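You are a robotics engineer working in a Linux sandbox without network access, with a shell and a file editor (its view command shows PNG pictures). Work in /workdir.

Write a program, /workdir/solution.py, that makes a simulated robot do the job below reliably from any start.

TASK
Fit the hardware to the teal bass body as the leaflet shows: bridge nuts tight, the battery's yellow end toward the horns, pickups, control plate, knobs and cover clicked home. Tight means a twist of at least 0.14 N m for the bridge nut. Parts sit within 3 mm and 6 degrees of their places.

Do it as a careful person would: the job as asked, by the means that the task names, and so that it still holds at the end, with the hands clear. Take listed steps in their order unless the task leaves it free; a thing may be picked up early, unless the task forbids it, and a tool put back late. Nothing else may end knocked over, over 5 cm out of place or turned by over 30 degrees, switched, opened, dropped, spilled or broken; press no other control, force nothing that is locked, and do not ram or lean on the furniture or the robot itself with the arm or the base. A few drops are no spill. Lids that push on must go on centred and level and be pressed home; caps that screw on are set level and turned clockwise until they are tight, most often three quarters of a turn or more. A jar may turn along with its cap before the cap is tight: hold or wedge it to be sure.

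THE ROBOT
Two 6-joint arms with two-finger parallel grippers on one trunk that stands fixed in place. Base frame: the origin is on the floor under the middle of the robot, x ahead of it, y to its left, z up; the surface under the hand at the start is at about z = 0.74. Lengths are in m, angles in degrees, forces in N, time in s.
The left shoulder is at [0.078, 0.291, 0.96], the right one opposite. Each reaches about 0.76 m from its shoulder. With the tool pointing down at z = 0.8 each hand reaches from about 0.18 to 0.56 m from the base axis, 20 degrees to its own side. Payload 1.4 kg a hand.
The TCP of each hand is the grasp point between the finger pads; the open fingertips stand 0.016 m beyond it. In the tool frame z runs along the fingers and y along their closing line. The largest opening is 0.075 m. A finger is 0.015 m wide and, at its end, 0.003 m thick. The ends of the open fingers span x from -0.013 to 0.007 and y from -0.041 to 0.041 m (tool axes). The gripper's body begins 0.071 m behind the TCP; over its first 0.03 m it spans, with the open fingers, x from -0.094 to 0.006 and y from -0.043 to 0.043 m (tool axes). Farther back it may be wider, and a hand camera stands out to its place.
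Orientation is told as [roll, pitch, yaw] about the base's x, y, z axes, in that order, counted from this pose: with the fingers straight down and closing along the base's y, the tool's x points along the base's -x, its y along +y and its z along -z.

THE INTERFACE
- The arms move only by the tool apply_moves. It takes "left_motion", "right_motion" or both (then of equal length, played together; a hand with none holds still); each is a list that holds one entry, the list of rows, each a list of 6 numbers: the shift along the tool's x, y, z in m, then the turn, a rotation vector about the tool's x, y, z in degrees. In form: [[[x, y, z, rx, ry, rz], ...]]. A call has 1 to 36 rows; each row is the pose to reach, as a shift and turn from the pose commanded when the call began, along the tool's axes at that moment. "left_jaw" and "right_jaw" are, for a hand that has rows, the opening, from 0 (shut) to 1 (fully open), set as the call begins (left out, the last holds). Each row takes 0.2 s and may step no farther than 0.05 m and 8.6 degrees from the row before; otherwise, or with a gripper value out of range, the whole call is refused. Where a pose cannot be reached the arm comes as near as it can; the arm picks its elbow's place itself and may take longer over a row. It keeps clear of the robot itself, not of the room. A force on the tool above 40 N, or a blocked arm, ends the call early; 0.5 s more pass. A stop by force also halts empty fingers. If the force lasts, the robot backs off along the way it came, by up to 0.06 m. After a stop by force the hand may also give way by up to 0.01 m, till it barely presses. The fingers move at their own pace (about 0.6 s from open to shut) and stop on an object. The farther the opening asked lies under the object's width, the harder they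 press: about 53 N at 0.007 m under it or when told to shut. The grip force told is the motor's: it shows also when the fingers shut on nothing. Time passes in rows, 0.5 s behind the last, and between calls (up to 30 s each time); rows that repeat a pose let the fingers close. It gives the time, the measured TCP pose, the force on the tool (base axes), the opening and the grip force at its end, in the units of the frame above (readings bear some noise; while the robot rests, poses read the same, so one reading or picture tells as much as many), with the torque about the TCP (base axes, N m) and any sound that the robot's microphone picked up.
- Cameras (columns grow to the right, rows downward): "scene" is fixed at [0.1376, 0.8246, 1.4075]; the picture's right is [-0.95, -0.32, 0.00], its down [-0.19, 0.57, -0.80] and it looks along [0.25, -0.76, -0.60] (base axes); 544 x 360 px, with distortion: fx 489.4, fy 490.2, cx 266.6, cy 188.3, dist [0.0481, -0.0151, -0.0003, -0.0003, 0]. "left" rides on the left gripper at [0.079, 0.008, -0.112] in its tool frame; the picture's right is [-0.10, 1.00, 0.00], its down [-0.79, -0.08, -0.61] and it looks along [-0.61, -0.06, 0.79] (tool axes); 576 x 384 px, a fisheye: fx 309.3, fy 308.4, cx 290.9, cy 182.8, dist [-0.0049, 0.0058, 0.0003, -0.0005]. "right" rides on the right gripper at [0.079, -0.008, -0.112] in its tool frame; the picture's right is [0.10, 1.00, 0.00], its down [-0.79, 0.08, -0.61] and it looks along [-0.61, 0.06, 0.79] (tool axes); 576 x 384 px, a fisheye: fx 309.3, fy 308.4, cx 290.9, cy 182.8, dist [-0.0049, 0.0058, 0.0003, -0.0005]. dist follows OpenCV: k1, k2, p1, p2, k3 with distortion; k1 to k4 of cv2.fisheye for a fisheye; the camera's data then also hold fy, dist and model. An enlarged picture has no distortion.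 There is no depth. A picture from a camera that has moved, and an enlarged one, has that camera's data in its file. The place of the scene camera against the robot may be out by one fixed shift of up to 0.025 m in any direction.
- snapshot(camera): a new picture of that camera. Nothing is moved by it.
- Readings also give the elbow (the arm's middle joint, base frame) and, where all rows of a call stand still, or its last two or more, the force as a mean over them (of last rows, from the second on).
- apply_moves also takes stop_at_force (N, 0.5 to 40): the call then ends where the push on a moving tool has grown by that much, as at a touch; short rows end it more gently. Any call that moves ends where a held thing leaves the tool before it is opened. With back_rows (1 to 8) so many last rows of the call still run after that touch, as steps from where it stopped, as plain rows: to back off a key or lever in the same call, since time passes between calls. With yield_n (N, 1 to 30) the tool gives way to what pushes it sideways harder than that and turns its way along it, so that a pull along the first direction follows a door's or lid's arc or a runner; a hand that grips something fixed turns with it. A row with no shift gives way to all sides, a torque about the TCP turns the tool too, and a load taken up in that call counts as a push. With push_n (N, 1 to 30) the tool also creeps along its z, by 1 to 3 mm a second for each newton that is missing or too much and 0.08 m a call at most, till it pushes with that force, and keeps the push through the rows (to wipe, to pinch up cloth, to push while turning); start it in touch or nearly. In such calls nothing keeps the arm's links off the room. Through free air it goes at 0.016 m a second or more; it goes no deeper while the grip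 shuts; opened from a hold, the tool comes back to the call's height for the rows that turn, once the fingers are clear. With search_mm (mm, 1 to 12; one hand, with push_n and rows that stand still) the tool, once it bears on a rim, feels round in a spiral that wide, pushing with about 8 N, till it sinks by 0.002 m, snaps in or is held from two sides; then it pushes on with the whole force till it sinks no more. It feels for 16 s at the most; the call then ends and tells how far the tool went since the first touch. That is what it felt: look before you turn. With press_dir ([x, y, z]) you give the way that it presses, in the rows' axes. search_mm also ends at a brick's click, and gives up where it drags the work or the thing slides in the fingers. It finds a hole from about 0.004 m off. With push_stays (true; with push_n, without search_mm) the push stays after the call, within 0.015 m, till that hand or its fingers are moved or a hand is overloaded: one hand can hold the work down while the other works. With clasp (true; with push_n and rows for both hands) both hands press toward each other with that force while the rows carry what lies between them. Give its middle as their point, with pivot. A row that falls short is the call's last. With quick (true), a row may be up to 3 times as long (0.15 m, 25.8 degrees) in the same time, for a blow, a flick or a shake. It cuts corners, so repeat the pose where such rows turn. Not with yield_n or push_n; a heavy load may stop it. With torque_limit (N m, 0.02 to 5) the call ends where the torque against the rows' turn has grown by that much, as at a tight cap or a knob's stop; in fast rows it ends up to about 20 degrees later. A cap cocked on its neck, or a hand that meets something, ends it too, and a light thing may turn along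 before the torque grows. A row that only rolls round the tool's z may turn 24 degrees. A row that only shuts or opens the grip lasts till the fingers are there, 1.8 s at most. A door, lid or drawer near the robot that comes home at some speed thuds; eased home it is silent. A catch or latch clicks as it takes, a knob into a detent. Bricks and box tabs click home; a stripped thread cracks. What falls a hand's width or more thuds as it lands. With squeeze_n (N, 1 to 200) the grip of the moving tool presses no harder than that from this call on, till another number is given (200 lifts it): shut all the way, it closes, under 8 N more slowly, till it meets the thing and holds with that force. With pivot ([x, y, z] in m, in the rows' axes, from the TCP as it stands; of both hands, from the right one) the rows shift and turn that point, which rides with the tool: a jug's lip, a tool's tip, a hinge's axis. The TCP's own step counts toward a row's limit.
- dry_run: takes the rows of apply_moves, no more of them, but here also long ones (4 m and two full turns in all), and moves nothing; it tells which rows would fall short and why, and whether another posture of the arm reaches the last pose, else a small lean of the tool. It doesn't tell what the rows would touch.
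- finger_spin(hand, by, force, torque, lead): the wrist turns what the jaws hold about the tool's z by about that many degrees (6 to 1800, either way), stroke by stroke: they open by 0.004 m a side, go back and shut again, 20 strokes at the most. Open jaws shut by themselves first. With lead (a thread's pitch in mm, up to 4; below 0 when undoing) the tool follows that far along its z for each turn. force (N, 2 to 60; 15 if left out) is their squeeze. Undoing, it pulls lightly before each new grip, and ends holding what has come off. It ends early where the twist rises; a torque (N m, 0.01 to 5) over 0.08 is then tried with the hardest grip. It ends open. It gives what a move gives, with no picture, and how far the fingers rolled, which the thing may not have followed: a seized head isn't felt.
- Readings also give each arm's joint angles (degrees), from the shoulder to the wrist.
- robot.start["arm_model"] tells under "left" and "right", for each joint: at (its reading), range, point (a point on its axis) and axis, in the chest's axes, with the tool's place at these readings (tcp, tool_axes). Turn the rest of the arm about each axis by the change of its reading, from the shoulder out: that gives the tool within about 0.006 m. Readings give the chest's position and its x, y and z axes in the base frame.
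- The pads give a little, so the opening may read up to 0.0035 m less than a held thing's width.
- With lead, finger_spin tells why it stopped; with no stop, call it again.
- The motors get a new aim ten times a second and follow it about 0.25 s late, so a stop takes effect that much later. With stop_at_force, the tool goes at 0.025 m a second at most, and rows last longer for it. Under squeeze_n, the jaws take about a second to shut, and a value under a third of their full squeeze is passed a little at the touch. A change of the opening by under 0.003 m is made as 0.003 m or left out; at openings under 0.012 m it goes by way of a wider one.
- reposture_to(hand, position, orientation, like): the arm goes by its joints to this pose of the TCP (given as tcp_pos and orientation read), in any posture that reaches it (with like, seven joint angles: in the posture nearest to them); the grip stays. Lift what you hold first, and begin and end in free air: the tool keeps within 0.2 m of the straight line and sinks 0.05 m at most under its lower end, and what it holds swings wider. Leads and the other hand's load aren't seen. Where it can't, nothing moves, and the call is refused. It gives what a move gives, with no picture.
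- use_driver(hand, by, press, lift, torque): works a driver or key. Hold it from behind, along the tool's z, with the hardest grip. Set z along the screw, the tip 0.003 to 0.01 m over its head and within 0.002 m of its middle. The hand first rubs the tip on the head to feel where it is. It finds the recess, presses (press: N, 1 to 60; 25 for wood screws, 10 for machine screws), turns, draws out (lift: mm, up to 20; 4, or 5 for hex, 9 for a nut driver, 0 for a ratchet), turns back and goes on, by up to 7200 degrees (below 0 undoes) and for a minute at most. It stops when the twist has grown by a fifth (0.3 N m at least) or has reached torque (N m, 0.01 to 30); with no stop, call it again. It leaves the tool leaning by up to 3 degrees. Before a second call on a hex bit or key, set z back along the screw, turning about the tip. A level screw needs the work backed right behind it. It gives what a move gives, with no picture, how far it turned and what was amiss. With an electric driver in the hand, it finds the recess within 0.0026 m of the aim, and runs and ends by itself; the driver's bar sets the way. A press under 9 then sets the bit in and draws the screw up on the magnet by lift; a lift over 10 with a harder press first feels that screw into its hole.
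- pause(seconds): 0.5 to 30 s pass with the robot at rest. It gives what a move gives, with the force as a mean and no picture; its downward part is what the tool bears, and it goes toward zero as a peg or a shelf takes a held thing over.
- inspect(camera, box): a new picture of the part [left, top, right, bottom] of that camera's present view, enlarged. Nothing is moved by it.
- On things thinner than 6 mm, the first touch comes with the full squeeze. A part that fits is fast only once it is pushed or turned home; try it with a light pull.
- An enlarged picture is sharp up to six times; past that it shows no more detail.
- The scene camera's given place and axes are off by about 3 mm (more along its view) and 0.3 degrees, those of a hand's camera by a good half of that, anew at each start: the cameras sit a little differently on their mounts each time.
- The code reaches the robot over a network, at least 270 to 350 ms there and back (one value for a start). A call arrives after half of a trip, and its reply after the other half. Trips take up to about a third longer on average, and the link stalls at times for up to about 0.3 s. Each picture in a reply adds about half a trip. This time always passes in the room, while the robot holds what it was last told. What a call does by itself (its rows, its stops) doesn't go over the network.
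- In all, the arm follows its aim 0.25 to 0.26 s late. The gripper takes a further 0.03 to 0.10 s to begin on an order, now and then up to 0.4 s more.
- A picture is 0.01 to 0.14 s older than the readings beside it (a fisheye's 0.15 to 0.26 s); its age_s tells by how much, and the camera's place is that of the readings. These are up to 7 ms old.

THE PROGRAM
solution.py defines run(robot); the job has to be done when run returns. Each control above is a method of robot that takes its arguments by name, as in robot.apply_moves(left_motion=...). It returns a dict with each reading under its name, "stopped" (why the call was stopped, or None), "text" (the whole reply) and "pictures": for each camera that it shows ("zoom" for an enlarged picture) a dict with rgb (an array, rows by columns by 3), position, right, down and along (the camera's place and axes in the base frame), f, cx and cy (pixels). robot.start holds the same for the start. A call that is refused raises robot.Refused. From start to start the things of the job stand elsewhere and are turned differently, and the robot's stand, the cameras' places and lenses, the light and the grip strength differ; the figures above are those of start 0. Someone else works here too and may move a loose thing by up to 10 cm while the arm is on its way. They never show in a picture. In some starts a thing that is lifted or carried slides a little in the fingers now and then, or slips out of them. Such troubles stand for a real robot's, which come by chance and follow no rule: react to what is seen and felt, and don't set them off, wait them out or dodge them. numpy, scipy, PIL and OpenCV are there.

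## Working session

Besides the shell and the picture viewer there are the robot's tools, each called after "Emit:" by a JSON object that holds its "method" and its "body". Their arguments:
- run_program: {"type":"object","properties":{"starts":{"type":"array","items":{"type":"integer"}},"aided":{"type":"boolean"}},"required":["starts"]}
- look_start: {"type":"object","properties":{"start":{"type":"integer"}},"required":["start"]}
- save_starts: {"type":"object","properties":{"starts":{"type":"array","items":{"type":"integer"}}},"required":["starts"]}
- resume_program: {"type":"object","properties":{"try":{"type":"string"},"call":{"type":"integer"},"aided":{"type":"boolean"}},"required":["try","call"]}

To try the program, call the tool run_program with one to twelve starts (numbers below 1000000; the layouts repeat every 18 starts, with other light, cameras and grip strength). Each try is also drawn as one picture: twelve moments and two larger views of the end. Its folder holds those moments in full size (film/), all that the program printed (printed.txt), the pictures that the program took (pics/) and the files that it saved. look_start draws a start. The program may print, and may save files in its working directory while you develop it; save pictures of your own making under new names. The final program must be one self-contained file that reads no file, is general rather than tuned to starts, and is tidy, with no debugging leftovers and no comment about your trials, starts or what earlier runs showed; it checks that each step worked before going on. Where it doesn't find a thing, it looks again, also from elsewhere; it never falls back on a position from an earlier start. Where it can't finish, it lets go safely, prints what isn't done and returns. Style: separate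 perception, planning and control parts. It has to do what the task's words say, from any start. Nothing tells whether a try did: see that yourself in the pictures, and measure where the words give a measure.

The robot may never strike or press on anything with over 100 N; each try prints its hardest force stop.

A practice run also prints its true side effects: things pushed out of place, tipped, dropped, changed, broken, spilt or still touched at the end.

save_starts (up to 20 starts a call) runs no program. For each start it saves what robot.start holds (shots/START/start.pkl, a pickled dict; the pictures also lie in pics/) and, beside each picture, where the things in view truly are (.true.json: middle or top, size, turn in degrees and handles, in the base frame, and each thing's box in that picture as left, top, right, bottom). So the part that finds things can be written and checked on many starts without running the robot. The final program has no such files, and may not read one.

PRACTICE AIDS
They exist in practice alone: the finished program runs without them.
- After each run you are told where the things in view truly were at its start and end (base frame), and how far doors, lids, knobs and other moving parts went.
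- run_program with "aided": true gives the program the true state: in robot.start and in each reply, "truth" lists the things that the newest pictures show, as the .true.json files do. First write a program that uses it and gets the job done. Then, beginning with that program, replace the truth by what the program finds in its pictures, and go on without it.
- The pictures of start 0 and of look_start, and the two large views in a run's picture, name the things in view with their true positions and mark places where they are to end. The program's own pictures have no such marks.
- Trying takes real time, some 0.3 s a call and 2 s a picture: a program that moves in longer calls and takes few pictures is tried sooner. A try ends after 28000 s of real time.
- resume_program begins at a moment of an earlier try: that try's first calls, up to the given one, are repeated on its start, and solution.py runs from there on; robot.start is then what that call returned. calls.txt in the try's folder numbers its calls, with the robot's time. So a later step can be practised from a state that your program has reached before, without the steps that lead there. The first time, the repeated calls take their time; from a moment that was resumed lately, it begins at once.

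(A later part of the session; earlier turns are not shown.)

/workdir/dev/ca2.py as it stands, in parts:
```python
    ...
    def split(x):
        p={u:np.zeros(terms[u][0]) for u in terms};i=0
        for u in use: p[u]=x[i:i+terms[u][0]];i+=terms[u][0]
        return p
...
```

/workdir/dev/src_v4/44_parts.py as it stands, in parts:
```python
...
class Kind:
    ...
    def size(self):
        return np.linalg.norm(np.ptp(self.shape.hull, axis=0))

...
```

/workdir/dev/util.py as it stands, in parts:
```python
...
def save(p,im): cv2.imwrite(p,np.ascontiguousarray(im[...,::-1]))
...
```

View /tmp/b.png

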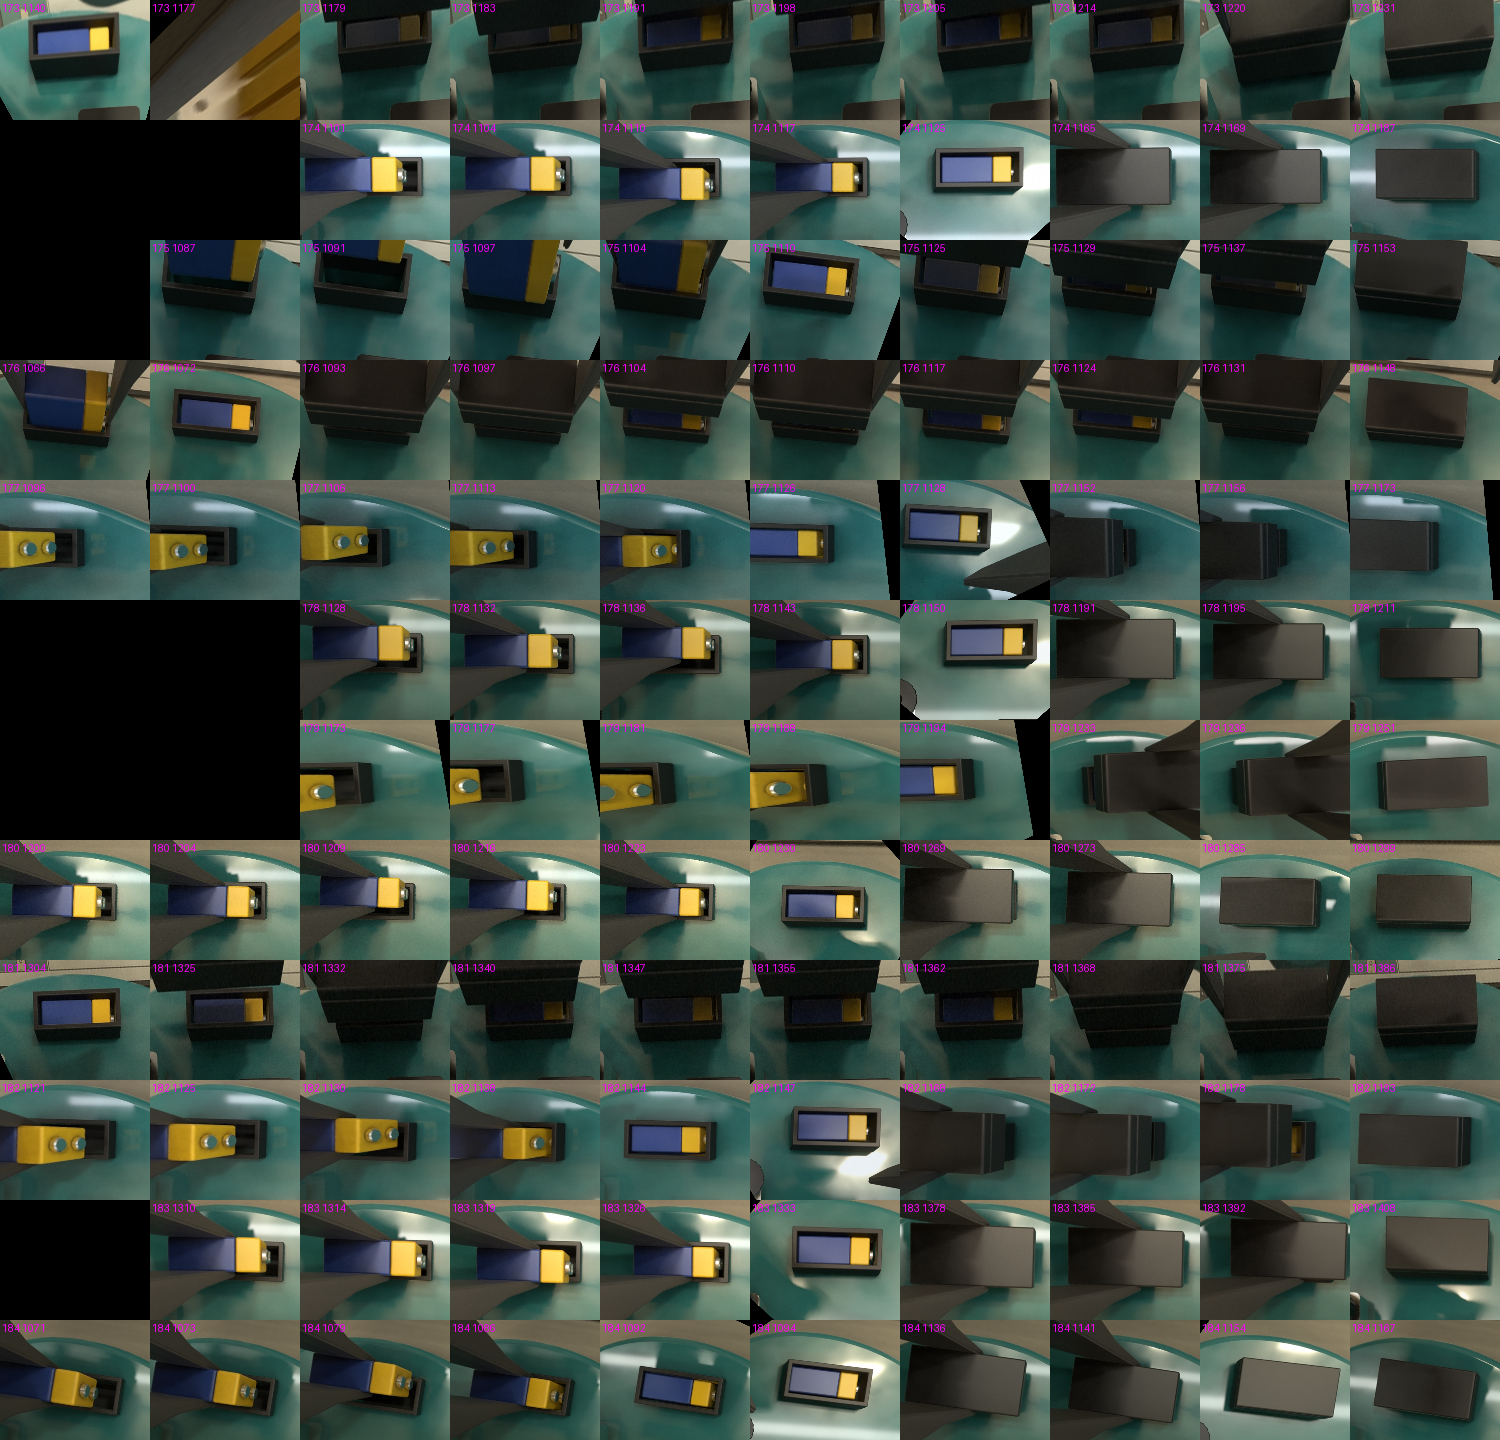

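```bash
cd /workdir; export OMP_NUM_THREADS=1; ls -d runs/*start{3,21,39,57,129,147,165} 2>/dev/null; cat dev/sh.sh; sh dev/sh.sh runs/053_start147 2>/dev/null | grep -n -i "slim\|drag" | head -30; cat runs/051_start129/printed.txt | head; grep -n "class Drag" -B2 -A14 src/64_grasps.py; sed -n 1,140p src/64_grasps.py
```

```text
runs/030_start21
runs/035_start39
runs/046_start57
runs/051_start129
runs/053_start147
runs/057_start129
runs/058_start129
runs/061_start129
runs/062_start165
sed 's/stopped in row/st/; s/: the torque grew by the amount asked; the commanded pose is now the measured one//; s/; the commanded pose is now the measured one//' $1/log.txt | grep -v "^   ! .*st [0-9]* (.* hand) \[\]" | cut -c1-200
4:  exam broken (381 -445 760) 101 ['slim pickup (384 -443 757) T178 s0.63', 'battery cover (370 -428 756) T94 s0.48']
19:find 935 missing {} exams 16 [103|1170] ['wide pickup (384 -318 768) T0 s0.81', 'slim pickup (384 -443 757) T178 s0.63', 'battery cover (549 -394 759) T1 s0.81', 'control plate (479 -392 769) T73 s0.5
40:== slim pickup 0
41:  study [173|1303] slim pickup (383 -442 756) T179 s1.00 n 3 sup 0.57 col 0.87 sure 2.0
60:CHECKPOINT slim pickup call 238 t 656.6
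Trying again: the saddle is not where it was.
Trying again: the seat of the battery does not show.
Trying again: the battery is not in its seat.
Trying again: the battery is not where it was.
All hardware is fitted.
390-
391-@dataclass
392:class Drag:
393-    """Press on a point of a part with the tool at this pose, and slide both by the move."""
394-    risk: float
395-    hand: str
396-    pick: np.ndarray
397-    point: np.ndarray
398-    move: np.ndarray
399-    opening: float = 0.024
400-
401-
402-def plan_drag(terrain, arms, part):
403-    """The best drag of a part over even ground to where it can be taken."""
404-    kind, best = part.kind, None
405-    tops = part.centre + 0.004 * np.array([0 * X, X, -X, Y, -Y])
406-    tops[:, 2] = Terrain.flat(0).plus([(kind.shape, part.pose)]).height(tops)
# ======================================================================================
# Planning: grasps, and the way of a part to its seat
# ======================================================================================

PAD = MM * np.array([(x, 0, z) for z in np.arange(14, -11, -1.3)
                     for x in np.arange(6.5, -6.9 - 0.715 * (15 - z), -1.3)])
HOVER, WIDE, NARROW, RELEASE = 0.035, 0.011, 0.006, 0.005
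OUT_OF_BOUNDS = 20


@dataclass
class Grasps:
    """Poses of the tool in a part's frame, the widths that they hold and how poorly."""
    tool: np.ndarray
    width: np.ndarray
    cost: np.ndarray


@cache
def grasps_of(kind):
    rows = []
    for line, width, points in kind.grips:
        asides = (0, -4, 4) if kind.size < 0.04 else (0,)
        for side, point, bite, aside in product((1, -1), points, (0.5, 3.5, 7, 12), asides):
            start = np.roll(line, 1)
            tools = (frame(np.cross(side * line, start), side * line, start, np.array(point) * MM)
                     @ turn(Y, np.arange(0, 360, 7.5)) @ shift(aside * MM, 0, bite * MM - TIP))
            touch = kind.shape.depth(finger_points(tools, PAD, (width - 1.4) * MM)) > 0
            touch = touch.reshape(len(tools), 2, -1)
            count = touch.sum(2)
            middle = touch @ PAD / np.maximum(count, 1)[..., None]
            spread = np.sqrt((touch * ((PAD - middle[:, :, None]) ** 2).sum(-1)).sum(2)
                             / np.maximum(count, 1)).min(1)
            weight = apply(inverse(tools), kind.middle[None])[:, 0]
            lever = np.linalg.norm((weight - middle.mean(1))[:, ::2], axis=1)
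            hand = np.concatenate([apply(tools, HAND_BLOCK)] + [
                finger_points(tools, np.vstack([FINGER_END, FINGER_ROOT]), (width + more) * MM)
                for more in (1, 9)], 1)
            clear = kind.shape.depth(hand).max(1) < -0.3 * MM
            depth = TIP - np.where(touch, PAD[:, 2], TIP).min(2).max(1)
            cost = ((2.5 * MM + 0.08 * lever) / np.maximum(spread, 1e-5)
                    + 4 * MM / np.maximum(depth, 1e-5))
            for k in np.flatnonzero(clear & (count.min(1) >= 8) & (cost < 3.5)):
                rows.append((tools[k], width * MM, cost[k]))
    return Grasps(*(np.array(column) for column in zip(*rows)))


def upward(tools):
    """The direction along which the fingers can come and go without sweeping sideways.

    It is the steepest one, but for a slant that leads out from under the platform's edge.
    """
    slant = np.clip(0.7 - np.abs(tools[..., 0, 3:] - PLATFORM_FRONT) / 0.05, 0, 0.4)
    line, way = tools[..., :3, 1], Z + slant * X
    return unit(way - line * (line * way).sum(-1, keepdims=True))


def hovering(tools, height=HOVER):
    return shift(upward(tools) * height) @ tools


def lean_costs(tools):
    lean = angle(tools[..., :3, 2], -Z)
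    return (lean / 55) ** 2 + np.maximum(lean - 60, 0) / 8


def stance_costs(terrain, arm, tools, opening):
    """How awkward it is to come down to each pose; infinite if it can't be done.

    Without an arm, only the hand is judged.
    """
    shape, opening = tools.shape[:-2], np.broadcast_to(opening, tools.shape[:-2]).ravel()
    tools = tools.reshape(-1, 4, 4)
    costs = lean_costs(tools) + 3 * np.abs(tools[:, 2, 1])
    fits = (np.abs(tools[:, 2, 1]) < 0.55) & (tools[:, 2, 2] < 0.1)
    for height, margin in ((0, 0), (HOVER, 0.004)):
        poses, keep = hovering(tools[fits], height), np.flatnonzero(fits)
        if arm is None:
            fits[keep] = hand_fits(terrain, poses, opening[keep], margin)
        else:
            q = arm.solve(poses)
            costs[keep] += 2 / np.maximum(arm.slack(q), 1)
            fits[keep] = arm_fits(terrain, arm, q, opening[keep], margin) & (arm.slack(q) > 3)
    costs[fits] += 0.8 * ~hand_fits(terrain, tools[fits], opening[fits], 0.002)
    likeness = sum((np.linalg.norm((tools - pose)[:, :3, 3], axis=1) < 0.03)
                   * np.exp(-2 * ((tools - pose)[:, :3, :3] ** 2).sum((1, 2)))
                   for pose in terrain.shunned)
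    return np.where(fits, costs + 3 * np.minimum(likeness, 3), np.inf).reshape(shape)


def approach(terrain, arm, tool, opening, load=None, least=HOVER):
    """The angles at the lowest pose over this one to which the hand can safely travel."""
    q = arm.solve(np.array([hovering(tool, least + more) for more in np.arange(0, 0.05, 0.008)]))
    fits = [arm_fits(terrain, arm, q, opening, margin, load) for margin in (0.008, 0.004)]
    return q[np.argmax(np.sum(fits, 0))]


def cheapest(costs, tools):
    """The least cost along the first axis, and the tool's pose that goes with it."""
    best, index = costs.argmin(0), np.arange(costs.shape[1])
    return costs[best, index], tools[best, index]


def best_stances(terrain, arm, kind, pose, spare):
    """For each grasp of a part in this pose or a twin of it, the least cost and the tool's pose."""
    grasps = grasps_of(kind)
    tools = pose @ kind.twins[:, None] @ grasps.tool
    return cheapest(stance_costs(terrain, arm, tools, grasps.width + spare), tools)


class Rest:
    """A part lying on one of its faces on open ground at the origin, and each grasp's costs there.

    It can be set down tipped about the closing line, as long as it falls onto that face. A part
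    that only lies flat is turned over so: stood on its end and left to topple.
    """

    def __init__(self, kind, up):
        grasps, hull = grasps_of(kind), kind.shape.hull - kind.middle
        self.pose = lay_down(kind, swing(up, Z), np.zeros(3))
        ground = Terrain.flat(0)
        self.take_cost, self.take = best_stances(ground, None, kind, self.pose, WIDE)

        def heights(attitudes):
            return -(attitudes[..., 2, :3] @ hull.T).min(-1)

        tips = np.arange(1, 46.0)
        rising = np.diff(heights(turn(np.array([X, -X, Y, -Y])[:, None], tips) @ self.pose)) > 0
        self.unsteadiness = 0.0 if kind.round else 12 / (1 + np.cumprod(rising, 1).sum(1).min())
        tools = self.pose @ kind.twins[:, None] @ grasps.tool
        poses = self.pose @ kind.twins[(10 * np.abs(tools[..., 2, 1]) + tools[..., 2, 2]).argmin(0)]
        lines, costs, tools = (poses @ grasps.tool)[:, :3, 1], [], []
        flat = all(abs(face[2]) == 1 for face in kind.faces)
        for tip in (0, -4, 4, -8, 8, -15, 15) + flat * (-60, 60, -67, 67, -74, 74):
            far, farther = (heights(turn(lines, share * np.clip(tip, -38, 38)) @ poses)
                            for share in (2, 2.2))
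            tipped = turn(lines, tip) @ poses
            feet = kind.shape.hull[apply(tipped, kind.shape.hull)[..., 2].argmin(1), None]
            move = (apply(poses, feet) * [1, 1, 0] - apply(tipped, feet))[:, 0]
            tools.append(shift(move) @ tipped @ grasps.tool)
```

```bash
cd /workdir; export OMP_NUM_THREADS=1; python3 - <<'E'
from PIL import Image, ImageDraw
import glob
rows=['051_start129','053_start147','062_start165','063_start183']
im=Image.new('RGB',(3*440,len(rows)*290))
for k,r in enumerate(rows):
    fs=sorted(glob.glob(f'runs/{r}/film/*.png'))
    for c,f in enumerate((fs[0],fs[5],fs[-1])):
        t=Image.open(f).convert('RGB').resize((440,290)); ImageDraw.Draw(t).text((3,3),r+' '+f.split('/')[-1],fill=(255,0,255)); im.paste(t,(c*440,k*290))
im.save('/tmp/c.png')
E
```

```text
(no output)
```

View /tmp/c.png

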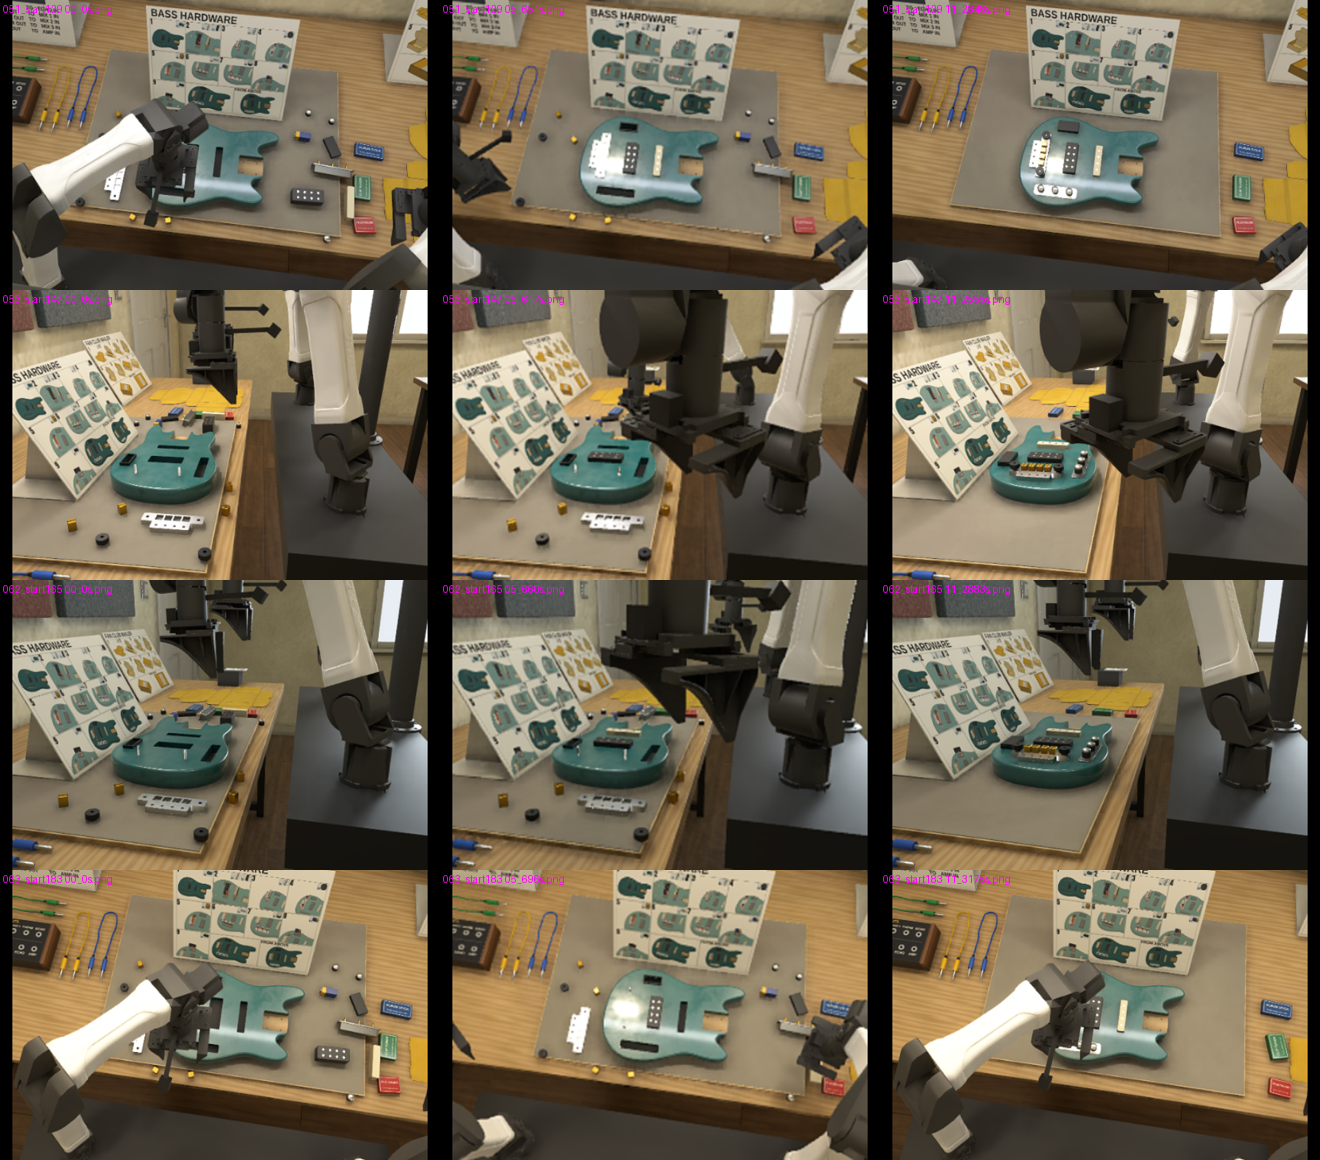

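```bash
cd /workdir; export OMP_NUM_THREADS=1; cmp solution.py runs/063_start184/solution.py && echo "solution.py is the program that ran"; grep -n -i -E "truth|pickle|open\(|imwrite|\.save|debug|todo|trial|start [0-9]|layout|run 0|aided" solution.py; grep -n "print(" solution.py; grep -n "^import\|^from" solution.py; sed -n 1,30p solution.py; cat src/90_job.py
python3 - <<'E'
# positions of the parts at the end, in the body's frame, as a spread over the batch
import numpy as np
R={173:((.493,-.073,-90),(.497,.072),(.496,-.02),(.496,-.1),(.396,.01),(.591,0)),
174:((.443,.026,-90),(.445,.172),(.446,.08),(.446,0),(.346,.11),(.541,.1)),
175:((.446,-.08,-93.6),(.457,.065),(.452,-.027),(.447,-.106),(.354,.01),(.548,-.013)),
176:((.357,-.069,-90),(.36,.077),(.36,-.015),(.36,-.095),(.261,.015),(.456,.004)),
177:((.343,-.024,-90),(.347,.121),(.346,.03),(.346,-.05),(.246,.06),(.441,.05)),
178:((.443,-.023,-90),(.445,.122),(.445,.03),(.446,-.05),(.345,.06),(.54,.051)),
179:((.331,.072,-89.4),(.333,.217),(.333,.126),(.334,.046),(.233,.154),(.428,.147)),
180:((.443,.027,-90),(.447,.171),(.446,.08),(.446,0),(.346,.11),(.541,.1)),
181:((.493,-.124,-90),(.496,.02),(.496,-.07),(.496,-.15),(.396,-.04),(.591,-.05)),
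182:((.343,-.023,-90),(.347,.122),(.346,.03),(.346,-.05),(.246,.06),(.441,.05)),
183:((.443,-.023,-90),(.446,.122),(.446,.03),(.446,-.05),(.346,.06),(.541,.05)),
184:((.399,.079,-92.6),(.408,.224),(.404,.133),(.4,.053),(.306,.168),(.5,.148))}
A=[]
for s,(b,*p) in R.items():
    a=np.radians(b[2]); M=np.array([[np.cos(a),np.sin(a)],[-np.sin(a),np.cos(a)]])
    A.append((np.array(p)-b[:2])@M.T*1e3)
A=np.array(A); print(np.median(A,0).round(1).tolist(), 'largest deviation mm', np.linalg.norm(A-np.median(A,0),axis=2).max(0).round(1))
E
```

```text
solution.py is the program that ran
1028:    def trials():
1035:    return next((fit for fit in trials() if fit.support > 0.6 and fit.length > 0.35), None)
2750:                todo = np.flatnonzero(unseen & (side * points[:, 1] > -0.03))
2751:                if len(todo) < 3:
2754:                q, shown, ray = sight_options(terrain, arm.kinematics, arm.lens, points[todo],
2762:                unseen[todo[shown[best]]] = False
3429:            print(f"The {kind.name} is pressed home, but it was not heard to click.")
3493:                print(f"Trying again: {trouble}.")
3546:        print(f"Stopped: {trouble}.")
3549:    print("Not done: " + ", ".join(undone) + "." if undone else "All hardware is fitted.")
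7:from contextlib import suppress
8:from copy import copy
9:from dataclasses import dataclass, field, replace
10:from functools import cache, cached_property
11:from itertools import product
13:import cv2
14:import numpy as np
15:from scipy.interpolate import CubicSpline
16:from scipy.optimize import least_squares
17:from scipy.spatial import ConvexHull, cKDTree
18:from scipy.spatial.transform import Rotation
"""Fit the hardware to the teal bass body, in the order of the leaflet.

The file has these parts: geometry, models (arm, hand, body, hardware), perception, planning,
control and the job itself. Lengths are in m and angles in degrees unless a name says otherwise;
the drawings of the models are in mm.
"""
from contextlib import suppress
from copy import copy
from dataclasses import dataclass, field, replace
from functools import cache, cached_property
from itertools import product

import cv2
import numpy as np
from scipy.interpolate import CubicSpline
from scipy.optimize import least_squares
from scipy.spatial import ConvexHull, cKDTree
from scipy.spatial.transform import Rotation

MM = 0.001
HANDS = ("left", "right")


class Trouble(Exception):
    """A step did not work out; the message says what was seen or felt."""


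class Missing(Trouble):
    """A part was sought all over and not found."""



# ======================================================================================
# The job
# ======================================================================================

class Job:
    """The steps of the leaflet, each tried again after a mishap."""

    def __init__(self, robot):
        self.bench = Bench(robot)
        self.fitter = Fitter(self.bench)

    def persist(self, step, *arguments, patience=15):
        """Do a step; after a mishap clear the hands, look at the body and try again."""
        self.bench.shunned.clear()
        while True:
            try:
                return step(*arguments)
            except MISHAPS as trouble:
                patience -= 5 if isinstance(trouble, Missing) else 1
                if self.bench.body is not None:
                    self.fitter.recover()
                if patience <= 0:
                    raise
                print(f"Trying again: {trouble}.")
                if self.bench.body is not None:
                    with suppress(*MISHAPS):
                        self.bench.find_body_again()

    def open_seats(self, kind):
        """The seats with no part home in them, from the robot outward as the fingers slant so."""
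        bench = self.bench
        done = [part.number for part in bench.fitted if part.kind is kind and part.home]
        return sorted(set(range(len(kind.seats))) - set(done),
                      key=lambda number: (bench.body @ kind.seat(number))[0, 3])

    def prepare(self):
        self.persist(self.bench.set_up)
        self.persist(self.bench.find_parts, self.bench.floor())

    def check_saddles(self):
        """The saddles only stand in their pockets: see that each still does, or put it back."""
        for _ in range(3):
            before = list(self.bench.fitted)
            for number in range(len(SADDLE.seats)):
                self.persist(self.fitter.fit, SADDLE, number)
            if self.bench.fitted == before:
                break

    def assemble(self):
        for kind in LEAFLET_ORDER:
            while self.open_seats(kind):
                self.persist(self.fitter.fit, kind, self.open_seats(kind)[0])
            if kind in (SADDLE, LEAFLET_ORDER[-1]):
                self.check_saddles()

    def undone(self):
        """The names of the parts that are not known to be home."""
        if self.bench.body is None:
            return [kind.name for kind in LEAFLET_ORDER for _ in kind.seats]
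        return [kind.name for kind in LEAFLET_ORDER for _ in self.open_seats(kind)]

    def withdraw(self):
        """Take both hands away from the work, and then back to where they began."""
        arms = self.bench.arms.values()
        if self.bench.body is not None:
            for arm, goal in [(arm, PARKED) for arm in arms] + [(arm, arm.home) for arm in arms]:
                with suppress(*MISHAPS):
                    arm.go(self.bench.terrain(), goal, OPEN)


def run(robot):
    job = Job(robot)
    try:
        job.prepare()
        job.assemble()
    except MISHAPS as trouble:
        print(f"Stopped: {trouble}.")
    job.withdraw()
    undone = job.undone()
    print("Not done: " + ", ".join(undone) + "." if undone else "All hardware is fitted.")
[[-145.0, 3.0], [-53.6, 3.0], [26.0, 3.0], [-83.5, -97.0], [-73.4, 98.0]] largest deviation mm [1.4 1.2 1.  1.2 1.2]
```

```bash
cd /workdir; export OMP_NUM_THREADS=1; python3 - <<'E'
from PIL import Image, ImageDraw
import glob
# a slip is followed by a search with wide pictures; show the zooms around the later groups of them
rows=[]
for s in (173,179,180,181):
    fs=sorted(glob.glob(f'runs/063_start{s}/pics/*.png'),key=lambda f:int(f.split('/')[-1].split('_')[0]))
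    z=[f for f in fs if f.endswith('zoom.png')]
    im=Image.new('RGB',(26*60,((len(z)+25)//26)*60))
    for k,f in enumerate(z):
        t=Image.open(f).convert('RGB').resize((60,60)); im.paste(t,(k%26*60,k//26*60))
    ImageDraw.Draw(im).text((2,2),str(s),fill=(255,0,255)); rows.append(im); print(s,len(z),[z[k].split('/')[-1][:-9] for k in range(0,len(z),26)])
for n,pair in (('b',rows[:2]),('c',rows[2:])):
    o=Image.new('RGB',(26*60,sum(r.size[1]+10 for r in pair))); y=0
    for r in pair: o.paste(r,(0,y)); y+=r.size[1]+10
    o.save(f'/tmp/{n}.png')
E
```

```text
173 195 ['006', '179', '315', '650', '775', '903', '1028', '1177']
179 208 ['006', '169', '328', '534', '744', '877', '1012', '1140']
180 212 ['006', '159', '322', '544', '768', '887', '1018', '1160', '1301']
181 217 ['007', '153', '297', '435', '816', '947', '1062', '1226', '1355']
```

View /tmp/b.png

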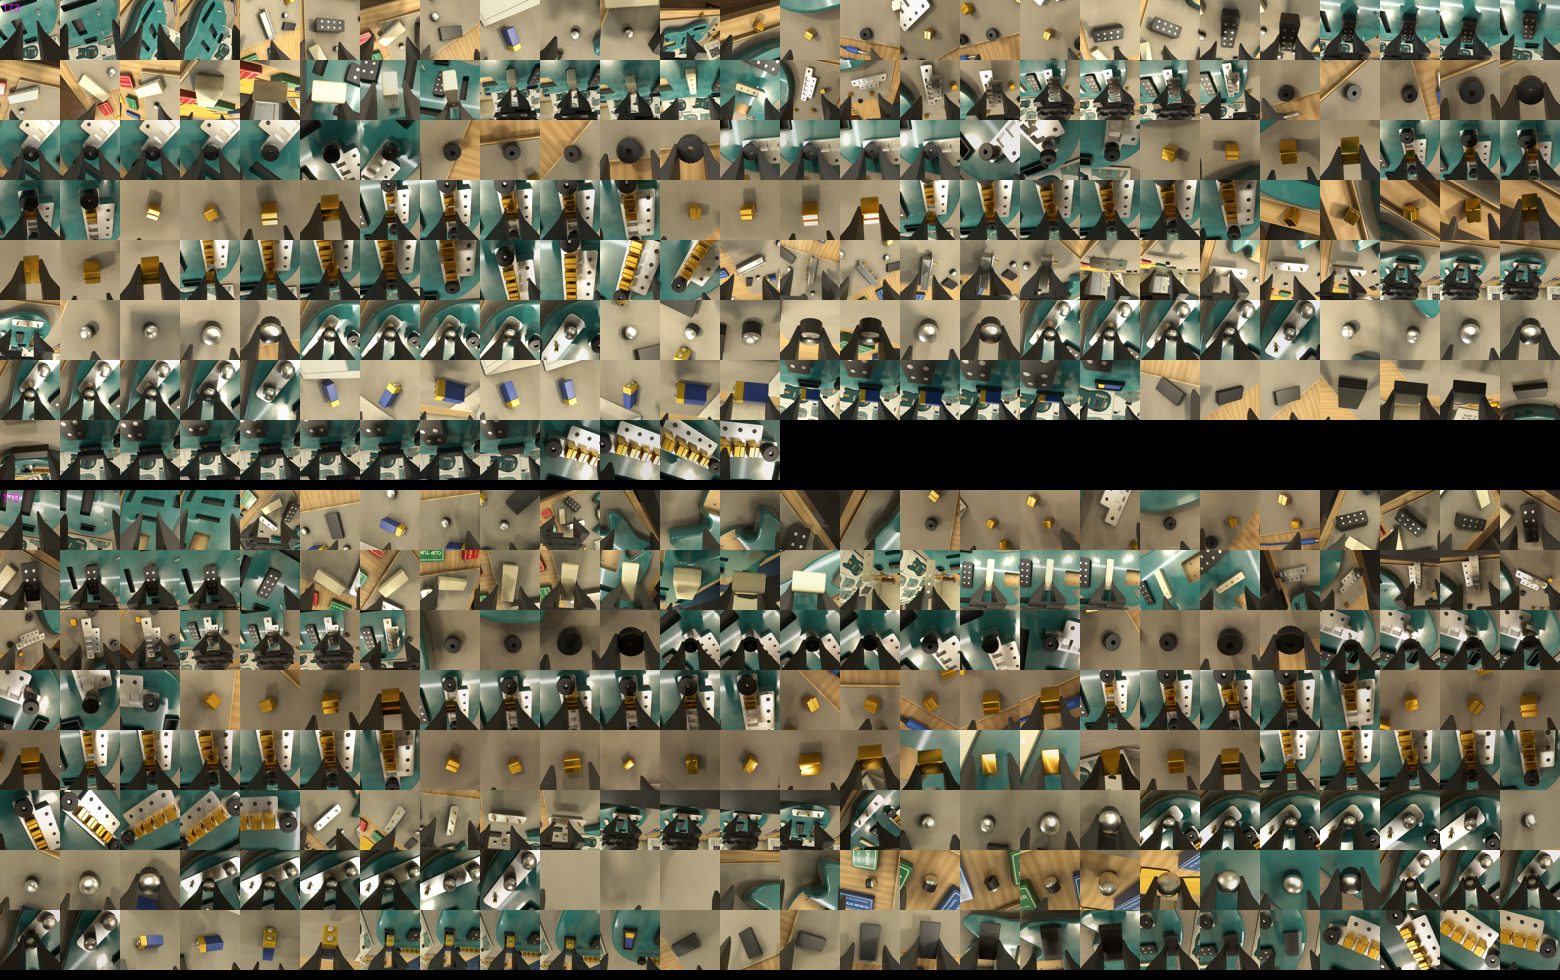

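View /tmp/c.png

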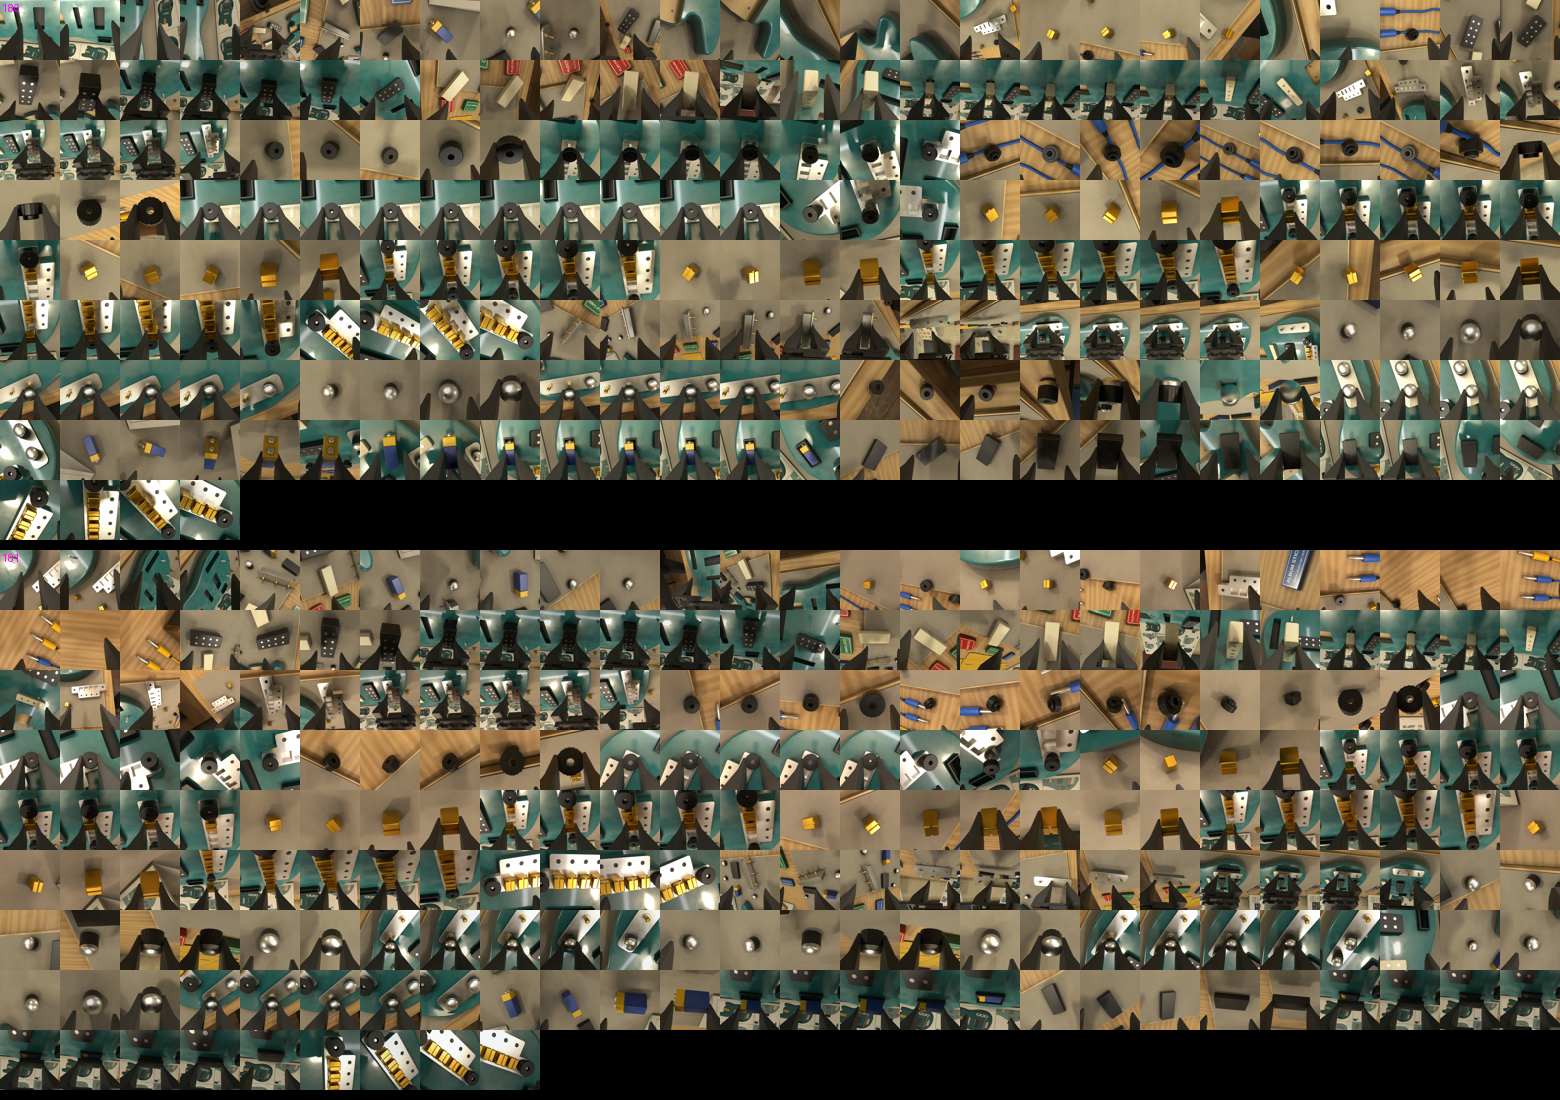

